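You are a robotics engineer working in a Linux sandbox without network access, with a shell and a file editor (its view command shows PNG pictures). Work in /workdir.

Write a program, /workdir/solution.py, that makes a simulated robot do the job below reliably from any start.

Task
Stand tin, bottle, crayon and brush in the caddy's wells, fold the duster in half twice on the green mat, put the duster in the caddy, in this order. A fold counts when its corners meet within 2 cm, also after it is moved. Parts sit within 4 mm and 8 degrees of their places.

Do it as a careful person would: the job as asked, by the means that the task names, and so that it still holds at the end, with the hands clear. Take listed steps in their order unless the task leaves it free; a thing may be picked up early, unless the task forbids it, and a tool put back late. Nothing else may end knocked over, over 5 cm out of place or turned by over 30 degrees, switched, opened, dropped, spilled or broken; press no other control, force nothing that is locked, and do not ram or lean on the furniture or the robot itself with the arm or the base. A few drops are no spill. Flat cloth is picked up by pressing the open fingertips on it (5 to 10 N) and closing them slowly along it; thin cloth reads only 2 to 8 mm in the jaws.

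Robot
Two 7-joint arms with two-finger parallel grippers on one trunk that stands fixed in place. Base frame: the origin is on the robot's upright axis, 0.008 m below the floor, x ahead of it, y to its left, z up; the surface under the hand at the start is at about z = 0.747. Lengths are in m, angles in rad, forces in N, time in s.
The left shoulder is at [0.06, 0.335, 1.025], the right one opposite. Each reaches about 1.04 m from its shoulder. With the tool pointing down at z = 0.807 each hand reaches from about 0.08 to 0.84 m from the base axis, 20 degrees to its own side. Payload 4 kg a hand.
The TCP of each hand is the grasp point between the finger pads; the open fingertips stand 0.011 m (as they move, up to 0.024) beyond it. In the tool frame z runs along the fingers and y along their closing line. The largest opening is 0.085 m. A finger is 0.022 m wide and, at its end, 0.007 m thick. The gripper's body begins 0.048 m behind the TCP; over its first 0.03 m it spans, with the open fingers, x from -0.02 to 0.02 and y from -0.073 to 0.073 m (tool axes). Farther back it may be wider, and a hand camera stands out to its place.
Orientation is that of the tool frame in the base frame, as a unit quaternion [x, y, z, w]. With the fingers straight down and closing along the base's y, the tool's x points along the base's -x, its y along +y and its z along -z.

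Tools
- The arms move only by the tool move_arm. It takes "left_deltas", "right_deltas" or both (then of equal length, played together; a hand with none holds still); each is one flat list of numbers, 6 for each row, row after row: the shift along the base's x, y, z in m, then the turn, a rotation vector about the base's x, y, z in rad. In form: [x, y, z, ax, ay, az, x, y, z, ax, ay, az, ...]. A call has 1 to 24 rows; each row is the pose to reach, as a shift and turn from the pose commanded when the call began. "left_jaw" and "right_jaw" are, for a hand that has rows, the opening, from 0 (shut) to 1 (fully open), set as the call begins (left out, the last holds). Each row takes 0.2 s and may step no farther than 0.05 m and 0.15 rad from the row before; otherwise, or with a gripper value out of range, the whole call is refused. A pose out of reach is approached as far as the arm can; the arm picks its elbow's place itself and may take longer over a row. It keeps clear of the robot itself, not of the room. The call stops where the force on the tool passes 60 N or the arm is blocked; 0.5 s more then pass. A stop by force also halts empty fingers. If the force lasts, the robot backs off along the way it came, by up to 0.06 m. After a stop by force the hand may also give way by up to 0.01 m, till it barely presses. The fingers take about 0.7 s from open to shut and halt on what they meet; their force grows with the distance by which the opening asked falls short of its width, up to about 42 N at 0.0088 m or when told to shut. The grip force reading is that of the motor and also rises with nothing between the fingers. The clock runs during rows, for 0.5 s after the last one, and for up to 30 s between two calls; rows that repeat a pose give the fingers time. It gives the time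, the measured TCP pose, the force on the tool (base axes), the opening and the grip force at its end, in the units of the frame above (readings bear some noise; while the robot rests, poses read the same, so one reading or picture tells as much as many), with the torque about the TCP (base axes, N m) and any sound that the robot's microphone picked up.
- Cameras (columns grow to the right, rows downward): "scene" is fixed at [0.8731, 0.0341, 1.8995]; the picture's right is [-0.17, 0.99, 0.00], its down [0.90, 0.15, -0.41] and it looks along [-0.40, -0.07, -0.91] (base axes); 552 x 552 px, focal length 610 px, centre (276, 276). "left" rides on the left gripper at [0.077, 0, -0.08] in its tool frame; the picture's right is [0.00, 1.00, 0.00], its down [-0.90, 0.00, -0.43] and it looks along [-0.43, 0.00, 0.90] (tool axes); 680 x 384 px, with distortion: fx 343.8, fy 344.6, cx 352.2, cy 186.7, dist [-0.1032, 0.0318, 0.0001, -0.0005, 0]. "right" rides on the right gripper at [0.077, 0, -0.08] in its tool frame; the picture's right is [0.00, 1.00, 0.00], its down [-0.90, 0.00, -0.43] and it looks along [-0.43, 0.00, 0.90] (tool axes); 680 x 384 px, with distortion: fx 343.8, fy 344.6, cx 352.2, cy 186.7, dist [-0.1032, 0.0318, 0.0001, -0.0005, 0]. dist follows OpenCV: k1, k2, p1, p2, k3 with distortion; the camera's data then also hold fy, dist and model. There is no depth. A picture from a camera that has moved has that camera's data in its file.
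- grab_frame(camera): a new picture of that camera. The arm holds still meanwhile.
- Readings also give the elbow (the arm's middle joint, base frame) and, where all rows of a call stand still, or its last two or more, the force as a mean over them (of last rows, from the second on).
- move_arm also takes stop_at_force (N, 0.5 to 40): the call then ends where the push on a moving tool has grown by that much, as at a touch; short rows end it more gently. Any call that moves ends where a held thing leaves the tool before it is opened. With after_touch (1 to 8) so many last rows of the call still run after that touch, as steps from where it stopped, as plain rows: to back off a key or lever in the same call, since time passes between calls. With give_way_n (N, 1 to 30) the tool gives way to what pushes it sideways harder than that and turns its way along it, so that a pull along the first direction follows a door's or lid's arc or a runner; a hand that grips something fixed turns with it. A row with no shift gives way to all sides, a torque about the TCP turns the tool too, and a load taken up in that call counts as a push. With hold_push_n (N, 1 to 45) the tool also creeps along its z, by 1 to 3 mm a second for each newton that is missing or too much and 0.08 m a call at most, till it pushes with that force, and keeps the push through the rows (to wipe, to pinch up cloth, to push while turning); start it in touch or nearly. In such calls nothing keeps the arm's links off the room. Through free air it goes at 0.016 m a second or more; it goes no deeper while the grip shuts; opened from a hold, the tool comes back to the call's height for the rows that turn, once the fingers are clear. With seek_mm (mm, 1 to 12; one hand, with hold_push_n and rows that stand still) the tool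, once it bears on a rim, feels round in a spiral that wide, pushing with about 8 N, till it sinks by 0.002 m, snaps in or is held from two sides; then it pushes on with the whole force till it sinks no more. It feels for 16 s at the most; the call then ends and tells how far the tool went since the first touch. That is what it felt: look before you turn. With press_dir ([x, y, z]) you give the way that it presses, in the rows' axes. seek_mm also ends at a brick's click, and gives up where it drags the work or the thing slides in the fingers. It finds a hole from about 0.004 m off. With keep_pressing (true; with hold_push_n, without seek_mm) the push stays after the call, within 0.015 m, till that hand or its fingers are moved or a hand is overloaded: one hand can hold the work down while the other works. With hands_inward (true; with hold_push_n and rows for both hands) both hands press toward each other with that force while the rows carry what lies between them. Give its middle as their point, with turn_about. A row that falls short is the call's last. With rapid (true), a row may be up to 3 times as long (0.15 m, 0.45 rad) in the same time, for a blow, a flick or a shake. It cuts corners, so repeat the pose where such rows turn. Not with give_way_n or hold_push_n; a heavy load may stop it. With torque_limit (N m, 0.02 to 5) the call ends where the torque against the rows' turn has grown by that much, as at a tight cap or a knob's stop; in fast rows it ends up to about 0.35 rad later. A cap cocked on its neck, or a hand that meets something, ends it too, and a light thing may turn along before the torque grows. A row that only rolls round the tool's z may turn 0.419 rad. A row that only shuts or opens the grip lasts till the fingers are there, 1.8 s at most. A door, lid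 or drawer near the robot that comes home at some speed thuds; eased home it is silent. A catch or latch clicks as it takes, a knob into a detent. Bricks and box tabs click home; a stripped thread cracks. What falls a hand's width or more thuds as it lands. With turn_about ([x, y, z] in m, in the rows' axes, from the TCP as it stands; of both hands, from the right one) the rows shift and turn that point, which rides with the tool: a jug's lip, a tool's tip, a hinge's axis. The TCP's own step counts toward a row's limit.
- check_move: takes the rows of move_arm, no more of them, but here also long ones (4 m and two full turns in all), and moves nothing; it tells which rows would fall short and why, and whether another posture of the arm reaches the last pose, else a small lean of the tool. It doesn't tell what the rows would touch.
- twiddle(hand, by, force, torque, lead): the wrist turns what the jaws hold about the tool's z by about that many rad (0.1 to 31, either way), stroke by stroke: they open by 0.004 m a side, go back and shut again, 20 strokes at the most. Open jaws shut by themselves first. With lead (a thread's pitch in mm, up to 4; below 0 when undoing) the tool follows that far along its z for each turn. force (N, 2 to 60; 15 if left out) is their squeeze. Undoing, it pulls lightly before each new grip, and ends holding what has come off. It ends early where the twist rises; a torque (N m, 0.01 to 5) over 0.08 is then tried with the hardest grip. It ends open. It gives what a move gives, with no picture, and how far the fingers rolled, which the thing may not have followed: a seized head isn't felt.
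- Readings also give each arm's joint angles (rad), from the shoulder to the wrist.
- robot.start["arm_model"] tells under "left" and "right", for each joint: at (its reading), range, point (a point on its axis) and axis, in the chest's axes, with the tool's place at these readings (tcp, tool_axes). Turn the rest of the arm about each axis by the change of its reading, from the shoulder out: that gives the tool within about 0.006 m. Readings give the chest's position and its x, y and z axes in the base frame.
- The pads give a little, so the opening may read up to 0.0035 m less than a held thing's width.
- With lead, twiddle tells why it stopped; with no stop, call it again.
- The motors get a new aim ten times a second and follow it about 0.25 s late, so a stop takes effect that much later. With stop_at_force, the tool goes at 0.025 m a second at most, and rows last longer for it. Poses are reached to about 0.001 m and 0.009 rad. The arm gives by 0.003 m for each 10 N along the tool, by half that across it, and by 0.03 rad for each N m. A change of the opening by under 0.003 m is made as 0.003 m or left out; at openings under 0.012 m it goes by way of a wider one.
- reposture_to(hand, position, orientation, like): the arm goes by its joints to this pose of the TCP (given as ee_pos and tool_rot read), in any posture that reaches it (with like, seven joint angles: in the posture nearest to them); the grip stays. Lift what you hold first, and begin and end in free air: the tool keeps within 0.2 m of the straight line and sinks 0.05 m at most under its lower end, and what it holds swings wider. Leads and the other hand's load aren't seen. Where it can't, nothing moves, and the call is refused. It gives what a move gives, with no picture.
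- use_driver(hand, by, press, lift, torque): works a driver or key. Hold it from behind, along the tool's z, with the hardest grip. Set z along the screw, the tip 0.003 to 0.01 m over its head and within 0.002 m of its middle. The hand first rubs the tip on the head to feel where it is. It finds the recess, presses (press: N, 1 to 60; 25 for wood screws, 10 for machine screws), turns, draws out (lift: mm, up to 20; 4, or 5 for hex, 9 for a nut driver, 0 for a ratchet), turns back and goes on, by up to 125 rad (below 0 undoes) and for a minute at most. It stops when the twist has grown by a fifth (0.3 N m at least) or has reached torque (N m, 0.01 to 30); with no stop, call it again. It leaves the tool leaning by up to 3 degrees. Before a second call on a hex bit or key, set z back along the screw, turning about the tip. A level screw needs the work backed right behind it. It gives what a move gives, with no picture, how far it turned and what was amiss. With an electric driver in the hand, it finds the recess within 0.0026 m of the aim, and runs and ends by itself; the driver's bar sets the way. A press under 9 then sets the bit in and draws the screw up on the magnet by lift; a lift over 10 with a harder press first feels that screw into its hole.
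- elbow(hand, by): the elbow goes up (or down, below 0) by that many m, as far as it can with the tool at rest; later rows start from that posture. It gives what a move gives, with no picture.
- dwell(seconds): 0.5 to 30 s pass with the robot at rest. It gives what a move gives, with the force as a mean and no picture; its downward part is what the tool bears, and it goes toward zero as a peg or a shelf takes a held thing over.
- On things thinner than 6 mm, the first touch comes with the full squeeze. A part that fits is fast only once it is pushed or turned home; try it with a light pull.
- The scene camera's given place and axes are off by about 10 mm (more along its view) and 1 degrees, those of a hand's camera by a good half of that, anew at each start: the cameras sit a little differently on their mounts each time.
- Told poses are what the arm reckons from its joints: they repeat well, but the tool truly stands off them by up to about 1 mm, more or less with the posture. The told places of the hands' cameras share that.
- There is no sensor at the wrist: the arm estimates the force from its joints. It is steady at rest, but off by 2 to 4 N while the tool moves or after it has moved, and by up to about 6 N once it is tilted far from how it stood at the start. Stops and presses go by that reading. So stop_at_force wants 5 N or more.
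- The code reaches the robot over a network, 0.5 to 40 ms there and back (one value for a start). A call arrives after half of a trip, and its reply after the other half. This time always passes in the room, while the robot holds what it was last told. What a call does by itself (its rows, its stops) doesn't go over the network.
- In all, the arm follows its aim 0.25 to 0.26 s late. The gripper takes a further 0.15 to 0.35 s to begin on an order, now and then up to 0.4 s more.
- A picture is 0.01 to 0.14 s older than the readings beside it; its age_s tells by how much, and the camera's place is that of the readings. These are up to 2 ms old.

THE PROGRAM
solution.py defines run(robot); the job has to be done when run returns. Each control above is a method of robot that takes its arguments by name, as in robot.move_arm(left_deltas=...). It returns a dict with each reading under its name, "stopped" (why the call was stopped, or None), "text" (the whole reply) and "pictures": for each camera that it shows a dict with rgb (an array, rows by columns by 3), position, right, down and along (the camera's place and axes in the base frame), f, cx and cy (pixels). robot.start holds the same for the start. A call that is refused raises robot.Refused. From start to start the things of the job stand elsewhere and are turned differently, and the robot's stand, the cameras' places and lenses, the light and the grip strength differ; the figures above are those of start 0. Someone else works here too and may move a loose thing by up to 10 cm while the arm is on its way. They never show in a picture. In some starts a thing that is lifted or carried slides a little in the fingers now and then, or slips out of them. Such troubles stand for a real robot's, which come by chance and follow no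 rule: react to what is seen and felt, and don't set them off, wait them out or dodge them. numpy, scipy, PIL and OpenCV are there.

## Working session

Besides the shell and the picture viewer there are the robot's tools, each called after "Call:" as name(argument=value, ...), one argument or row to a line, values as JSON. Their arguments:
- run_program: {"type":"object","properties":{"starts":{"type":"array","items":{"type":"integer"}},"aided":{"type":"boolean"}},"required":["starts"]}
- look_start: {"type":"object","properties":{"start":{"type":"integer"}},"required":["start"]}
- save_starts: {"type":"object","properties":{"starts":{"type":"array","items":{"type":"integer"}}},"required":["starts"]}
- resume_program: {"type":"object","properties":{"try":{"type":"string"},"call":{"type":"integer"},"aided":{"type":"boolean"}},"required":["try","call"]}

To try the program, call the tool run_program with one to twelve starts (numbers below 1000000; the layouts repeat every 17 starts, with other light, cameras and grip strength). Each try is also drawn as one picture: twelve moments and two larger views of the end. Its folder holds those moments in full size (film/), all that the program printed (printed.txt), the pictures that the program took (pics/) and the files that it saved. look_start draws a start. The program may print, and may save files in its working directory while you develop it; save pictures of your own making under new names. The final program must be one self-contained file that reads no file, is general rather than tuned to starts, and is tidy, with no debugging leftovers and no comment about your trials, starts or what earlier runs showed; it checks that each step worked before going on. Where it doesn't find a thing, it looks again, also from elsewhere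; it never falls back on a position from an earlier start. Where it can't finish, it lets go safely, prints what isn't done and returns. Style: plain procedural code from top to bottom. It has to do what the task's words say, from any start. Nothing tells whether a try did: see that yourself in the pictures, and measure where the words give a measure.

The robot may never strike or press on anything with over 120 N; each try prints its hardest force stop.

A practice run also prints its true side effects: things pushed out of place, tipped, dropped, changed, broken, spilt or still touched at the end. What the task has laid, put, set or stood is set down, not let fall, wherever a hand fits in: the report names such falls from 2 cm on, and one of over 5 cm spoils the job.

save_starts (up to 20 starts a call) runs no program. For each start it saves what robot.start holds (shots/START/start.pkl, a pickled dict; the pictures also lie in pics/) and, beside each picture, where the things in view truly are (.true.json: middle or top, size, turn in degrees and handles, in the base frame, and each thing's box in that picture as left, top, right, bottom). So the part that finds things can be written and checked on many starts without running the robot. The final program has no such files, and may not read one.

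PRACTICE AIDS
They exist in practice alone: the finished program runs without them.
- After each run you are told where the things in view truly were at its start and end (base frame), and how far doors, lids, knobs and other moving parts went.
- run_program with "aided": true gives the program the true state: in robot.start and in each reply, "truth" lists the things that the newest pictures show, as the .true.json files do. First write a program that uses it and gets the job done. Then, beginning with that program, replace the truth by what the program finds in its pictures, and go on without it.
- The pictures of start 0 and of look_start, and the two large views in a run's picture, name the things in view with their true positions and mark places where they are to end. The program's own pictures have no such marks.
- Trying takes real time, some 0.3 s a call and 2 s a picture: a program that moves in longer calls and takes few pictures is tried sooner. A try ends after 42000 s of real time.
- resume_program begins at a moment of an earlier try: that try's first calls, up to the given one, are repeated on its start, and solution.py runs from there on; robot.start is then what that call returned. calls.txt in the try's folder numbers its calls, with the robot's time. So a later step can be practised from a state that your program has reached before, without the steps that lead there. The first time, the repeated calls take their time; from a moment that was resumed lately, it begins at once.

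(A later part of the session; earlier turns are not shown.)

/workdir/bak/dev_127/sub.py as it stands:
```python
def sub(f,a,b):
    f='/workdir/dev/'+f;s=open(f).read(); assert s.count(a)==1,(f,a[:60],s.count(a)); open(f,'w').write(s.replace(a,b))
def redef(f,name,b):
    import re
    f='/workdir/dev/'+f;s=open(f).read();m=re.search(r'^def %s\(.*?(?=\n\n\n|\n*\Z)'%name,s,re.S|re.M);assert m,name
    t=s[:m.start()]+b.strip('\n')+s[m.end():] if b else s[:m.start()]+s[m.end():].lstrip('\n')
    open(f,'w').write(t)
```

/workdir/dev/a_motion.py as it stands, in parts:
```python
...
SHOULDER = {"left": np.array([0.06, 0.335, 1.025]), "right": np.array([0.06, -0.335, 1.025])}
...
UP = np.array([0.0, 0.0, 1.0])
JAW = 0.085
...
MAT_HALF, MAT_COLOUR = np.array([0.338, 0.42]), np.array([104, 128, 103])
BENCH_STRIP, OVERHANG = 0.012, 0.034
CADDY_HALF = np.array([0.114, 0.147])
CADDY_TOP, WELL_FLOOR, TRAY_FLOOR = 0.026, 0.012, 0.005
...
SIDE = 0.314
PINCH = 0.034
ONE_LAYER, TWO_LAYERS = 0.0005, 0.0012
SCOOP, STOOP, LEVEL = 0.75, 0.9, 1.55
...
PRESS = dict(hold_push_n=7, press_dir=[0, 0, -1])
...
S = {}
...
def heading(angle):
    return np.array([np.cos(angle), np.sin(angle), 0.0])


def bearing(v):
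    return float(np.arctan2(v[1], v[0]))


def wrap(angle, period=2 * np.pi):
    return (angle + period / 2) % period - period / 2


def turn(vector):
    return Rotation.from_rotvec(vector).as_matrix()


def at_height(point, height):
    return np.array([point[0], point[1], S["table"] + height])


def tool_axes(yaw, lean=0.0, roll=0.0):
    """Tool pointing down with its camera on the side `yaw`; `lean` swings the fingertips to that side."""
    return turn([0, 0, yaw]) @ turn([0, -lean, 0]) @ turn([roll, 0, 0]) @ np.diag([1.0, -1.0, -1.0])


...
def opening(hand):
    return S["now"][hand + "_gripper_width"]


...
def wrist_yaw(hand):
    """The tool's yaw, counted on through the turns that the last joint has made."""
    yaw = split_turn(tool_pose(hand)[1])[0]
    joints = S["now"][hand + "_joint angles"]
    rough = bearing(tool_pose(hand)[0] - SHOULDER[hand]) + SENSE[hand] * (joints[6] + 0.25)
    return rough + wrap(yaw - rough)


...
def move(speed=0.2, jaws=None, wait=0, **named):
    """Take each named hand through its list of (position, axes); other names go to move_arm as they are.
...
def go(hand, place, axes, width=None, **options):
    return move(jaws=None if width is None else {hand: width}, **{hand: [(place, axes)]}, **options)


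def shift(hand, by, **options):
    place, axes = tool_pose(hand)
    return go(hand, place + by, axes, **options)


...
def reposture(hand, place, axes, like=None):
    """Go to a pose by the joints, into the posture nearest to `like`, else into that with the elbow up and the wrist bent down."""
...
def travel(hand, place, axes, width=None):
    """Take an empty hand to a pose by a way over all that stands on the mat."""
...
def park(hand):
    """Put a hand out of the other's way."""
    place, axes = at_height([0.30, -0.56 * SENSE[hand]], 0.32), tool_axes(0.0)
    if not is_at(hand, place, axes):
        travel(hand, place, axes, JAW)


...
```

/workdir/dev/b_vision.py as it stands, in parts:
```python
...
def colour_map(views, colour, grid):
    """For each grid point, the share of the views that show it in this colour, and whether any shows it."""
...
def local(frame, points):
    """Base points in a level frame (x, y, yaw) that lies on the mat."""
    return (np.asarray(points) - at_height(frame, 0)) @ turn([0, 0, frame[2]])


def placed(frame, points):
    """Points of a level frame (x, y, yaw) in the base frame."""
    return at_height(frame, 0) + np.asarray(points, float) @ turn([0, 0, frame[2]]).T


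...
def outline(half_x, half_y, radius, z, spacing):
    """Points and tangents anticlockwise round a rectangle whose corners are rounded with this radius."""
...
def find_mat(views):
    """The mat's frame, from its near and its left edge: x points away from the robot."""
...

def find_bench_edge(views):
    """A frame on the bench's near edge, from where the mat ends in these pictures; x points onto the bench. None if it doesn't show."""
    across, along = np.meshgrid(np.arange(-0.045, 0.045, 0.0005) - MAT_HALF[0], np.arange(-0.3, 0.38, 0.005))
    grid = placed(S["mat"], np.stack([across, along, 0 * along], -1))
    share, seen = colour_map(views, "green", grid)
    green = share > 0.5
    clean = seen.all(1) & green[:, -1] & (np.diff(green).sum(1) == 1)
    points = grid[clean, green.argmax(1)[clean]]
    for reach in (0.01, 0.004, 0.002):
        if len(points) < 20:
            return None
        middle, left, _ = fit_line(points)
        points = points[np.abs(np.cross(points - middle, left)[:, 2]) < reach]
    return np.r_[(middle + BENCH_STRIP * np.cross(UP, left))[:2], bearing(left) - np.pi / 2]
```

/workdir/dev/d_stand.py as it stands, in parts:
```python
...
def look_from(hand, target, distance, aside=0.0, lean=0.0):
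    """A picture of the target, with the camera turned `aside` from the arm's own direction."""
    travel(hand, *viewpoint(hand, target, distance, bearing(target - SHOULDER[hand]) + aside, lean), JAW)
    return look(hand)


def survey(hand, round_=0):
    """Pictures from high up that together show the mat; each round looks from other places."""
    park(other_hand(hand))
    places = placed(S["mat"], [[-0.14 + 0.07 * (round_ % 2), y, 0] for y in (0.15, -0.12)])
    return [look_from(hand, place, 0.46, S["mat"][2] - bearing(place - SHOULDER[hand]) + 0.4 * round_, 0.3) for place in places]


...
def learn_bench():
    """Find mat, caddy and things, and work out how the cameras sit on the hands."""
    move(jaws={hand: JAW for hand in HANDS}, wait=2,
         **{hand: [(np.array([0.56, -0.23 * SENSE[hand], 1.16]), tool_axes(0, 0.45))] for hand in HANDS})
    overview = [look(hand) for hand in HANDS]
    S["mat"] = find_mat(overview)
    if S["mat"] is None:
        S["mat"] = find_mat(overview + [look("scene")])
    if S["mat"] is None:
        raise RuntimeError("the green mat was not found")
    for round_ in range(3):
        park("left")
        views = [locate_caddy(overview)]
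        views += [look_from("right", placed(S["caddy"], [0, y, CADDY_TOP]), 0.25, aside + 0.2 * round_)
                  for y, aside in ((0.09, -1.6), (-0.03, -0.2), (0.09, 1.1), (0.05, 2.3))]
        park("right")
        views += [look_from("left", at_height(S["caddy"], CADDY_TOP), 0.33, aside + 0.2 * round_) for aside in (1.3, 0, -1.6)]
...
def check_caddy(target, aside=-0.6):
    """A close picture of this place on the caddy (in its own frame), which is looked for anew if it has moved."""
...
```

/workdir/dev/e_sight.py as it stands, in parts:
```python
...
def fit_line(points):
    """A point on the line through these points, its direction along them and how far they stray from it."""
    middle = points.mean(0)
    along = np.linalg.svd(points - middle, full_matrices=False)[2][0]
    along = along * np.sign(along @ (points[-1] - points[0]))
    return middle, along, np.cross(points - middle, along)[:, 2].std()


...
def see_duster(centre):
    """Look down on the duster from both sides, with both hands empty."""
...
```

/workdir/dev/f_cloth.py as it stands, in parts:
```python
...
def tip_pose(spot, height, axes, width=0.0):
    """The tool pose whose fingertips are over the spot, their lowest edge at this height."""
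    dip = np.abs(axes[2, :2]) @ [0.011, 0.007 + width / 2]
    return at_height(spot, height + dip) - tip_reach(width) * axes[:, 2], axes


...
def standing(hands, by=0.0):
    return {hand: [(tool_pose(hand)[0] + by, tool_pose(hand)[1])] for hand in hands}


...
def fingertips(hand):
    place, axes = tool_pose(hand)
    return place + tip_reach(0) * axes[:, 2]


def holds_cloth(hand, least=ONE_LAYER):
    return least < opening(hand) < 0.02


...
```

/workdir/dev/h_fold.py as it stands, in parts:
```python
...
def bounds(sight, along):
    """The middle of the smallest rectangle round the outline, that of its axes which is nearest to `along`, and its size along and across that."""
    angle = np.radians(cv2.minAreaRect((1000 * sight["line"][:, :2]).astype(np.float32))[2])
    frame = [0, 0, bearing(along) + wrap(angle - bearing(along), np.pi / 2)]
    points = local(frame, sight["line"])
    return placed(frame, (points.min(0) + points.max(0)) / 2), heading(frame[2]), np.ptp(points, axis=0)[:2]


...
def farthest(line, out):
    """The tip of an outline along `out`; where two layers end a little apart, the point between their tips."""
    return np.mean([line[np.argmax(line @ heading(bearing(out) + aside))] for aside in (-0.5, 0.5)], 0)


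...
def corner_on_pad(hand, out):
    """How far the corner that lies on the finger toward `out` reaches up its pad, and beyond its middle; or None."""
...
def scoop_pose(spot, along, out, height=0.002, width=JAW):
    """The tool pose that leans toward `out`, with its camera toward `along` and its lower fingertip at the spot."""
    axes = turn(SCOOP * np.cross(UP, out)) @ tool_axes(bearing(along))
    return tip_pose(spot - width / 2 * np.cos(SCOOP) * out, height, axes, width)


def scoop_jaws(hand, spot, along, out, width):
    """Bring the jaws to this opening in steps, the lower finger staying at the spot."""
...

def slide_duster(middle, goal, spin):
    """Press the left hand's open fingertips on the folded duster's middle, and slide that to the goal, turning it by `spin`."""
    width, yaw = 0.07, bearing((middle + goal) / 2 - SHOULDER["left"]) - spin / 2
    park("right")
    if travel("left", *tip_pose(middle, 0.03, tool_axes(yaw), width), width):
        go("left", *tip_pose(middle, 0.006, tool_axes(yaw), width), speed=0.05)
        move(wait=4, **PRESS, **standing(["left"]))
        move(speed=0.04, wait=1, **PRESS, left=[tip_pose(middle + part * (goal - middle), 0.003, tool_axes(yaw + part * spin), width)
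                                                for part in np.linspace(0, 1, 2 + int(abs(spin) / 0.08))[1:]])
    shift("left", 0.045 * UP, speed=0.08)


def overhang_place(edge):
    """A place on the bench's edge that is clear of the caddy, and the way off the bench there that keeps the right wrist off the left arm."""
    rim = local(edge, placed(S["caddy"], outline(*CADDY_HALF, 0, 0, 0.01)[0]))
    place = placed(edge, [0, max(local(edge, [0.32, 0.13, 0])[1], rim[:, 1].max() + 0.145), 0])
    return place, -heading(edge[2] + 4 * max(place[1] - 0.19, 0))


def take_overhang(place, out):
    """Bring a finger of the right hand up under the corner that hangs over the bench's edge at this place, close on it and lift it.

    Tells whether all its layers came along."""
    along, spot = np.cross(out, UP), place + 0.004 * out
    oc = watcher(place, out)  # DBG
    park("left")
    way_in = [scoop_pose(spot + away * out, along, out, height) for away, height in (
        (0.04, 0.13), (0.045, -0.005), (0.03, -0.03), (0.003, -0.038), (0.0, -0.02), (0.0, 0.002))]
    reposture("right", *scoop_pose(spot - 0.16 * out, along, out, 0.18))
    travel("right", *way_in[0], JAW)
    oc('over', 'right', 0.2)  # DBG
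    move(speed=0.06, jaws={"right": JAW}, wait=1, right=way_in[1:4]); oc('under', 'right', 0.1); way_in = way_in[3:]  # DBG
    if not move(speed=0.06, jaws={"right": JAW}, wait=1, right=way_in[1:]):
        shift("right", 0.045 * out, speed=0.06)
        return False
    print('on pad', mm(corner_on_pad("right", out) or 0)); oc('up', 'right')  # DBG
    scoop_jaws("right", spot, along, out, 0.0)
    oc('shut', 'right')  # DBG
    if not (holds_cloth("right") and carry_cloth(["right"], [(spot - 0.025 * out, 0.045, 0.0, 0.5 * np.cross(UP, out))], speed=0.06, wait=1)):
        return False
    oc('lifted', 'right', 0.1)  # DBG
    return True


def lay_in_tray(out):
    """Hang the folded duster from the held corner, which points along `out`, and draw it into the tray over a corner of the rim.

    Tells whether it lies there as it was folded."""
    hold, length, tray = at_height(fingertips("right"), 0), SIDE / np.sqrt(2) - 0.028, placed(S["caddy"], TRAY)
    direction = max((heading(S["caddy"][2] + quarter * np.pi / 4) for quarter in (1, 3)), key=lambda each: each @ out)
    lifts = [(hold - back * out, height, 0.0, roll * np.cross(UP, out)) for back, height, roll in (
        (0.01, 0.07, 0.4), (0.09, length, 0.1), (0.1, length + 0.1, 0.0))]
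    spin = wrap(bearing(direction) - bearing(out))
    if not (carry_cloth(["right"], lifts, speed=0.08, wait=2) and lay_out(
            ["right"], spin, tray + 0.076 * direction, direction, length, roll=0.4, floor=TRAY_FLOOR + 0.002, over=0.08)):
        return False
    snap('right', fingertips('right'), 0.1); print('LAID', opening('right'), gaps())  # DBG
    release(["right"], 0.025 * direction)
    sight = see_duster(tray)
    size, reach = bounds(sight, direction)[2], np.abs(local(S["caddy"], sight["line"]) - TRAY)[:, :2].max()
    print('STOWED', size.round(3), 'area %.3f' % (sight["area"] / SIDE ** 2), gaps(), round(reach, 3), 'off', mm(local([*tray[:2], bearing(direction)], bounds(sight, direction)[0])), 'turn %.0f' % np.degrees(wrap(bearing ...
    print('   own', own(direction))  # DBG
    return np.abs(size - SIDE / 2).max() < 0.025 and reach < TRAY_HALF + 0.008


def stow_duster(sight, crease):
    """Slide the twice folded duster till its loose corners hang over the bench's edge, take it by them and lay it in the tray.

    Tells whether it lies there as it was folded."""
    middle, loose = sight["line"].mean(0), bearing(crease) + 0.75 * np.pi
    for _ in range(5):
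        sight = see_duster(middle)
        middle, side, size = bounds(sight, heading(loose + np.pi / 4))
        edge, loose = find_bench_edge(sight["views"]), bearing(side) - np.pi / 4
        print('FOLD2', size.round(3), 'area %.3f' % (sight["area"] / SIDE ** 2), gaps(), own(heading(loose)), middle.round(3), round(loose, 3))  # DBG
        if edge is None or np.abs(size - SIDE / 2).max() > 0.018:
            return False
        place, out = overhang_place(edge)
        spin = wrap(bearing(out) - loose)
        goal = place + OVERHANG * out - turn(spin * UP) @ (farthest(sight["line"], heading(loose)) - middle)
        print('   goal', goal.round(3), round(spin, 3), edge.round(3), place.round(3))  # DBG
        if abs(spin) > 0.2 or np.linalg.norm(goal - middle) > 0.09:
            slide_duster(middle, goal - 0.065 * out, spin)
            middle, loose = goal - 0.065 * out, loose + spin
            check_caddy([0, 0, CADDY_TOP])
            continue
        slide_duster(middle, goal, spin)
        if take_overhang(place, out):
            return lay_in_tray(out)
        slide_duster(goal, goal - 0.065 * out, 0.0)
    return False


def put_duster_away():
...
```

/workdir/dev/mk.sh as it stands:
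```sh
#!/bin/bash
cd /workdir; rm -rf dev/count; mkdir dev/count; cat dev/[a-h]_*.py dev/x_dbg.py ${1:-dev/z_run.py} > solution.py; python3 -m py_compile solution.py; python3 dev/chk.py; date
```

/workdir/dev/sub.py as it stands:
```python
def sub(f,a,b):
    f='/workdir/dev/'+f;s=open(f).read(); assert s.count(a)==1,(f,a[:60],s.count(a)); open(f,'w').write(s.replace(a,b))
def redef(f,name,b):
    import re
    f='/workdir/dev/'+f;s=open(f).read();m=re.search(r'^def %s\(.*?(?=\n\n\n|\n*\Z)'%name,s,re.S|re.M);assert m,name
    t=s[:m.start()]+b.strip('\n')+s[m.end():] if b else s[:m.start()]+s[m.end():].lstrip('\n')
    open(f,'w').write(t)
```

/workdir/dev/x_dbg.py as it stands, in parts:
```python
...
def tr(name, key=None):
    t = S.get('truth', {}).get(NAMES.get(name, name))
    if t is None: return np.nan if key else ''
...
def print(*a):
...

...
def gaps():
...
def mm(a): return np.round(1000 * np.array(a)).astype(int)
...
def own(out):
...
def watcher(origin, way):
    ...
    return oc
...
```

```bash
cd /workdir && cp -r dev bak/dev_129 && cat > /tmp/p.py <<'EOF'
import sys; sys.path.insert(0,'/workdir/dev')
from sub import *
sub('d_stand.py','''    S["mat"] = find_mat(overview)
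    print('cal', S["caddy"].round(4), round(S["table"], 4), S["mat"].round(3), tr('caddy'))  # DBG
    views = overview + survey("right")
''','''    near_edge = look_from("right", placed(S["mat"], [-MAT_HALF[0], 0, 0]), 0.42)
    S["mat"] = find_mat(overview + [near_edge])
    print('cal', S["caddy"].round(4), round(S["table"], 4), S["mat"].round(3), find_mat(overview).round(3), tr('caddy'))  # DBG
    views = overview + survey("right")
''')
sub('a_motion.py','BENCH_STRIP, OVERHANG = 0.012, 0.034','BENCH_STRIP, STAND_FRONT = 0.012, 0.205')
sub('a_motion.py','ONE_LAYER, TWO_LAYERS = 0.0005, 0.0012','ONE_LAYER, TWO_LAYERS, FOUR_LAYERS = 0.0005, 0.0012, 0.0025')
redef('h_fold.py','slide_duster','''
def slide_duster(middle, goal, spin):
    """Press the left hand's open fingertips on the folded duster's middle, and slide that to the goal, turning it by `spin`.

    Tells whether the hand went all the way."""
    width, yaw, slid = 0.07, bearing((middle + goal) / 2 - SHOULDER["left"]) - spin / 2, False
    park("right")
    if travel("left", *tip_pose(middle, 0.03, tool_axes(yaw), width), width):
        go("left", *tip_pose(middle, 0.006, tool_axes(yaw), width), speed=0.05)
        move(wait=4, **PRESS, **standing(["left"]))
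        slid = move(speed=0.04, wait=1, **PRESS, left=[tip_pose(middle + part * (goal - middle), 0.003, tool_axes(yaw + part * spin), width)
                                                       for part in np.linspace(0, 1, 2 + int(abs(spin) / 0.08))[1:]])
    shift("left", 0.045 * UP, speed=0.08)
    return slid
''')
redef('h_fold.py','overhang_place','''
def overhang_place(edge):
    """A place on the bench's edge that is clear of the caddy, the way off the bench there that keeps the right wrist off the left arm,
    and how deep a finger may go between the bench and the robot's stand."""
    rim = local(edge, placed(S["caddy"], outline(*CADDY_HALF, 0, 0, 0.01)[0]))
    place = placed(edge, [0, max(local(edge, [0.32, 0.13, 0])[1], rim[:, 1].max() + 0.145), 0])
    return place, -heading(edge[2] + 4 * max(place[1] - 0.19, 0)), np.clip(place[0] - STAND_FRONT, 0.025, 0.04)
''')
redef('h_fold.py','take_overhang','''
def take_overhang(place, out, depth, overhang):
    """Bring a finger of the right hand up under the corner that hangs over the bench's edge at this place, close on it and lift it.

    Tells whether all its layers came along; if not, the corner is left as it lay."""
    along, spot = np.cross(out, UP), place + 0.004 * out
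    oc = watcher(place, out)  # DBG
    way_in = [scoop_pose(place + away * out, along, out, height) for away, height in (
        (overhang + 0.01, 0.13), (overhang + 0.01, 0.0), (overhang + 0.004, -0.55 * depth), (0.01, -depth), (0.005, -0.5 * depth), (0.004, 0.002))]
    park("left")
    reposture("right", *scoop_pose(spot - 0.16 * out, along, out, 0.18))
    if travel("right", *way_in[0], JAW) and go("right", *way_in[1], JAW, speed=0.08, wait=1) and move(speed=0.025, wait=1, stop_at_force=10, right=way_in[2:]):
        print('on pad', mm(corner_on_pad("right", out) or 0)); oc('up', 'right')  # DBG
        scoop_jaws("right", spot, along, out, 0.0)
        oc('shut', 'right')  # DBG
        if holds_cloth("right", FOUR_LAYERS):
            return True
        scoop_jaws("right", spot, along, out, 0.03)
    go("right", *scoop_pose(place + (overhang + 0.01) * out, along, out, width=opening("right")), speed=0.04)
    shift("right", 0.08 * UP)
    return False
''')
sub('h_fold.py','''        (0.01, 0.07, 0.4), (0.09, length, 0.1), (0.1, length + 0.1, 0.0))]''','''        (0.025, 0.045, 0.5), (0.035, 0.07, 0.4), (0.115, length, 0.1), (0.125, length + 0.1, 0.0))]''')
sub('h_fold.py','hangs over the bench\'s edge at this place, close on it and lift it.\n\n    Tells whether all its layers came along;','hangs over the bench\'s edge at this place, and close on it.\n\n    Tells whether all four layers are held;')
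redef('h_fold.py','stow_duster','''
def stow_duster(sight, crease):
    """Slide the twice folded duster till its loose corners hang over the bench's edge, take it by them and lay it in the tray.

    Tells whether its corners met, and it lies there as it was folded."""
    middle, loose = sight["line"].mean(0), bearing(crease) + 0.75 * np.pi
    for _ in range(5):
        sight = see_duster(middle)
        middle, side, size = bounds(sight, heading(loose + np.pi / 4))
        edge, loose = find_bench_edge(sight["views"]), bearing(side) - np.pi / 4
        print('FOLD2', size.round(3), 'area %.3f' % (sight["area"] / SIDE ** 2), gaps(), 'fill %.3f' % (sight["area"] / size.prod()), own(heading(loose)), middle.round(3), round(loose, 3))  # DBG
        if not is_square(sight):
            return False
        place, out, depth = overhang_place(edge)
        spin, overhang, staging = wrap(bearing(out) - loose), 0.015 + depth / 2, place - 0.145 * out
        print('   goal', staging.round(3), round(spin, 3), edge.round(3), place.round(3), round(depth, 3))  # DBG
        if abs(spin) > 0.2 or np.linalg.norm(staging - middle) > 0.025:
            slide_duster(middle, staging, spin)
            middle, loose = staging, loose + spin
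            continue
        goal = place + overhang * out - turn(spin * UP) @ (farthest(sight["line"], heading(loose)) - middle)
        if slide_duster(middle, goal, spin):
            check_caddy([0, 0, CADDY_TOP])
            if take_overhang(place, out, depth, overhang):
                return lay_in_tray(out)
        slide_duster(goal, staging, 0.0)
    return False
''')
EOF
python3 /tmp/p.py; grep -n "loose + spin" dev/h_fold.py
```

```text
242:            middle, loose = staging, loose + spin
```

```bash
cd /workdir && cat > /tmp/p.py <<'EOF'
import sys; sys.path.insert(0,'/workdir/dev')
from sub import *
redef('h_fold.py','slide_duster','''
def is_square(sight):
    """Whether the outline is that of the twice folded duster with its layers on one another."""
    size = bounds(sight, heading(0))[2]
    return np.abs(size - SIDE / 2 - 0.003).max() < 0.011 and sight["area"] > 0.938 * size.prod()


def slide_duster(middle, goal, spin):
    """Press the left hand's open fingertips on the folded duster's middle, and slide that to the goal, turning it by `spin`.

    Gives where the middle got to and how far it was turned."""
    width, yaw = 0.07, bearing((middle + goal) / 2 - SHOULDER["left"]) - spin / 2
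    park("right")
    if not travel("left", *tip_pose(middle, 0.03, tool_axes(yaw), width), width):
        return middle, 0.0
    go("left", *tip_pose(middle, 0.006, tool_axes(yaw), width), speed=0.05)
    move(wait=4, **PRESS, **standing(["left"]))
    move(speed=0.04, wait=1, **PRESS, left=[tip_pose(middle + part * (goal - middle), 0.003, tool_axes(yaw + part * spin), width)
                                            for part in np.linspace(0, 1, 2 + int(abs(spin) / 0.08))[1:]])
    shift("left", 0.045 * UP, speed=0.08)
    return at_height(fingertips("left"), 0), wrap(wrist_yaw("left") - yaw)
''')
redef('h_fold.py','stow_duster','''
def stow_duster(sight, crease):
    """Slide the twice folded duster till its loose corners hang over the bench's edge, take it by them and lay it in the tray.

    Tells whether its corners met, and it lies there as it was folded."""
    middle, loose = sight["line"].mean(0), bearing(crease) + 0.75 * np.pi
    for _ in range(6):
        sight = see_duster(middle)
        middle, side, size = bounds(sight, heading(loose + np.pi / 4))
        loose = bearing(side) - np.pi / 4
        print('FOLD2', size.round(3), 'area %.3f' % (sight["area"] / SIDE ** 2), gaps(), 'fill %.3f' % (sight["area"] / size.prod()), own(heading(loose)), middle.round(3), round(loose, 3))  # DBG
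        if not is_square(sight):
            return False
        place, out, depth = overhang_place(find_bench_edge(sight["views"]))
        spin, overhang, staging = wrap(bearing(out) - loose), 0.015 + depth / 2, place - 0.145 * out
        print('   goal', staging.round(3), round(spin, 3), find_bench_edge(sight["views"]).round(3), mm(local(S["mat"], place)), place.round(3), round(depth, 3))  # DBG
        if abs(spin) < 0.2 and np.linalg.norm(staging - middle) < 0.025:
            goal = place + overhang * out - turn(spin * UP) @ (farthest(sight["line"], heading(loose)) - middle)
            middle, turned = slide_duster(middle, goal, spin)
            loose, spin = loose + turned, spin - turned
            check_caddy([0, 0, CADDY_TOP])
            if np.linalg.norm(middle - goal) < 0.005 and take_overhang(place, out, depth, overhang):
                return lay_in_tray(out)
        middle, turned = slide_duster(middle, staging, spin)
        loose += turned
    return False
''')
redef('b_vision.py','find_bench_edge','''
def find_bench_edge(views):
    """A frame on the bench's near edge with x pointing onto the bench: that of the mat, made finer where these pictures show its end."""
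    across, along = np.meshgrid(np.arange(-0.03, 0.03, 0.0005) - MAT_HALF[0], np.arange(-0.3, 0.38, 0.005))
    grid = placed(S["mat"], np.stack([across, along, 0 * along], -1))
    share, seen = colour_map(views, "green", grid)
    green = share > 0.5
    clean = seen.all(1) & green[:, -1] & (np.diff(green).sum(1) == 1)
    points, middle, left = grid[clean, green.argmax(1)[clean]], grid.mean((0, 1)), heading(S["mat"][2] + np.pi / 2)
    for reach in (0.01, 0.004, 0.002):
        if len(points) > 20:
            middle, left, _ = fit_line(points)
            points = points[np.abs(np.cross(points - middle, left)[:, 2]) < reach]
    print('   edge points', len(points))  # DBG
    return np.r_[(middle + BENCH_STRIP * np.cross(UP, left))[:2], bearing(left) - np.pi / 2]
''')
sub('h_fold.py',"gaps(), round(reach, 3), 'off'","gaps(), 'fill %.3f' % (sight['area'] / size.prod()), round(reach, 3), 'off'")
EOF
python3 /tmp/p.py; dev/mk.sh; python3 -c "
for s in range(201,230): print(s, s%17, end='; ')"
```

```text
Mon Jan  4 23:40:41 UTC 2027
201 14; 202 15; 203 16; 204 0; 205 1; 206 2; 207 3; 208 4; 209 5; 210 6; 211 7; 212 8; 213 9; 214 10; 215 11; 216 12; 217 13; 218 14; 219 15; 220 16; 221 0; 222 1; 223 2; 224 3; 225 4; 226 5; 227 6; 228 7; 229 8; 
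```

```bash
cd /workdir && python3 dev/s.py 127 | cut -c1-200; df -h /workdir | tail -1; du -sh runs
```

```text
127_start184   17c!h 96 98
       58:FOLD1 [0.166 0.325]['gaps [310, 313, 2, 12, 310, 313]']
       71:FOLD2 [0.165 0.157]['gaps [6, 6, 1, 7, 5, 5]']
       74:FOLD2 [0.164 0.163]['gaps [6, 7, 1, 8, 5, 6]']
       88:STOWED [0.156 0.162]['gaps [9, 6, 8, 6, 3, 10]']
127_start185   23ch 97 101
       58:FOLD1 [0.163 0.324]['gaps [311, 314, 6, 4, 316, 308]']~
       71:FOLD2 [0.162 0.159]['gaps [6, 14, 12, 5, 14, 2]']
       74:FOLD2 [0.161 0.161]['gaps [7, 14, 12, 5, 14, 3]']
       87:FOLD2 [0.162 0.165]['gaps [24, 38, 14, 3, 38, 24]']
       100:FOLD2 [0.162 0.161]['gaps [14, 45, 27, 10, 39, 18]']
       114:STOWED [0.303 0.177]['gaps [296, 294, 105, 11, 302, 292]'] REDO
      38!xch 98 100
       140:FOLD1 [0.163 0.326]['gaps [4, 7, 312, 310, 314, 308]']
       153:FOLD2 [0.161 0.161]['gaps [3, 4, 7, 4, 5, 6]']
       156:FOLD2 [0.161 0.162]['gaps [2, 1, 6, 3, 4, 5]']
       169:FOLD2 [0.171 0.16 ]['gaps [3, 31, 32, 5, 29, 7]']
       183:STOWED [0.155 0.242]['gaps [6, 281, 276, 19, 277, 25]'] REDO
      184 Stopped: the duster would not stay folded
127_start186   19ch 72c 24c!h 95 96
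       90:FOLD1 [0.163 0.323]['gaps [316, 310, 7, 7, 314, 312]']
       103:FOLD2 [0.163 0.158]['gaps [10, 13, 6, 7, 7, 15]']
       106:FOLD2 [0.159 0.166]['gaps [7, 12, 6, 7, 6, 12]']
       119:FOLD2 [0.158 0.174]['gaps [23, 27, 9, 5, 22, 28]']
       133:STOWED [0.274 0.15 ]['gaps [289, 34, 286, 12, 37, 298]'] REDO
      29F 27xch 51ch 91c 186 Stopped: the duster would not lie flat
127_start187   22!xch 62c!h 79c 34c! 37ch 46ch 82 76ch 81ch 97c! 187 Stopped: the duster would not lie flat
127_start189   22xc 29ch 94ch 57ch 95ch 98 100
       121:FOLD1 [0.161 0.325]['gaps [304, 312, 21, 4, 314, 303]']
       134:FOLD2 [0.162 0.159]['gaps [8, 9, 4, 1, 8, 7]']
       137:FOLD2 [0.162 0.161]['gaps [7, 9, 4, 1, 8, 7]']
       150:FOLD2 [0.164 0.173]['gaps [35, 33, 7, 2, 34, 34]']
       164:STOWED [0.295 0.159]['gaps [298, 289, 29, 13, 299, 289]'] REDO
      165 Stopped: the duster would not stay folded
127_start191   22ch 97 101
       57:FOLD1 [0.164 0.331]['gaps [8, 12, 314, 313, 323, 305]']
       70:FOLD2 [0.163 0.158]['gaps [7, 11, 9, 10, 1, 14]']
       73:FOLD2 [0.164 0.159]['gaps [7, 11, 9, 10, 1, 14]']
       76:FOLD2 [0.164 0.161]['gaps [8, 7, 10, 11, 4, 15]']
       90:STOWED [0.167 0.157]['gaps [13, 6, 12, 10, 5, 17]']
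127_start192   22ch 98 100 101
       59:FOLD1 [0.162 0.326]['gaps [312, 314, 7, 4, 318, 308]']
       72:FOLD2 [0.165 0.153]['gaps [4, 12, 9, 4, 10, 6]']
       75:FOLD2 [0.162 0.161]['gaps [4, 12, 10, 4, 11, 7]']
       88:FOLD2 [0.166 0.161]['gaps [4, 24, 17, 9, 21, 11]']
       102:STOWED [0.155 0.164]['gaps [4, 33, 26, 8, 30, 10]']
127_start194   24xxch 95 100 101
       78:FOLD1 [0.162 0.325]['gaps [4, 3, 311, 313, 315, 309]']
       91:FOLD2 [0.163 0.158]['gaps [8, 3, 3, 12, 9, 5]']
       94:FOLD2 [0.162 0.161]['gaps [2, 3, 3, 7, 5, 4]']
       107:FOLD2 [0.168 0.162]['gaps [29, 2, 5, 31, 31, 7]']
       120:FOLD2 [0.168 0.161]['gaps [29, 2, 7, 31, 32, 9]']
       134:STOWED [0.191 0.157]['gaps [182, 18, 17, 182, 188, 27]'] REDO
      24F 39ch 96 98
       162:FOLD1 [0.161 0.323]['gaps [9, 24, 313, 302, 318, 298]']
       175:FOLD2 [0.163 0.161]['gaps [5, 17, 6, 18, 11, 16]']
       178:FOLD2 [0.162 0.16 ]['gaps [5, 17, 5, 18, 10, 16]']
       192:STOWED [0.154 0.159]['gaps [1, 18, 6, 18, 7, 18]']
127_start197   21ch 97 101
       57:FOLD1 [0.164 0.325]['gaps [309, 312, 5, 4, 312, 309]']
       70:FOLD2 [0.164 0.158]['gaps [4, 4, 3, 3, 4, 2]']
       73:FOLD2 [0.161 0.161]['gaps [5, 4, 3, 3, 3, 2]']
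       86:FOLD2 [0.162 0.169]['gaps [24, 20, 4, 4, 22, 21]']
       99:FOLD2 [0.166 0.179]['gaps [47, 46, 5, 3, 48, 45]'] REDO
      27ch 97ch 95 99
       137:FOLD1 [0.162 0.328]['gaps [315, 299, 7, 25, 322, 292]'] REDO
      42ch 98ch 96ch 188 Stopped: the duster would not lie flat
127_start198   24c 29ch 94 99 101
       89:FOLD1 [0.164 0.328]['gaps [8, 7, 313, 311, 318, 306]']
       102:FOLD2 [0.162 0.156]['gaps [6, 3, 7, 5, 3, 6]']
       105:FOLD2 [0.161 0.159]['gaps [5, 3, 7, 6, 3, 6]']
       119:STOWED [0.156 0.157]['gaps [9, 13, 19, 8, 20, 8]']
127_start199   25ch 97 101
       57:FOLD1 [0.163 0.323]['gaps [308, 314, 8, 3, 315, 307]']
       70:FOLD2 [0.168 0.161]['gaps [12, 14, 3, 2, 13, 12]']
       73:FOLD2 [0.162 0.167]['gaps [12, 13, 2, 2, 12, 12]']
       86:FOLD2 [0.162 0.193]['gaps [46, 60, 16, 2, 62, 44]'] REDO
      27ch 96c 25xc 27ch 94ch 86~ 83 85ch 187 Stopped: the duster would not lie flat
127_start200   21ch 97 101
       57:FOLD1 [0.164 0.323]['gaps [9, 3, 312, 308, 311, 309]']
       70:FOLD2 [0.171 0.16 ]['gaps [3, 7, 20, 12, 17, 15]']
       73:FOLD2 [0.164 0.166]['gaps [3, 7, 20, 12, 17, 15]']
       84:FOLD2 [0.168 0.167]['gaps [3, 30, 24, 12, 25, 15]']
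       97:FOLD2 [0.178 0.173]['gaps [6, 56, 78, 27, 83, 22]'] REDO
      25~ch 56ch 56ch 64ch 95 99
       167:FOLD1 [0.164 0.315]['gaps [2, 26, 304, 309, 304, 310]']
       180:FOLD2 [0.164 0.156]['gaps [2, 16, 9, 9, 11, 9]']!
       183:FOLD2 [0.159 0.162]['gaps [2, 25, 8, 18, 10, 19]']
       196:FOLD2 [0.176 0.159]['gaps [3, 12, 30, 21, 33, 19]'] REDO
      197 Stopped: the duster would not stay folded
/dev/vda        252G   18G   64G  22% /
16G	runs
```

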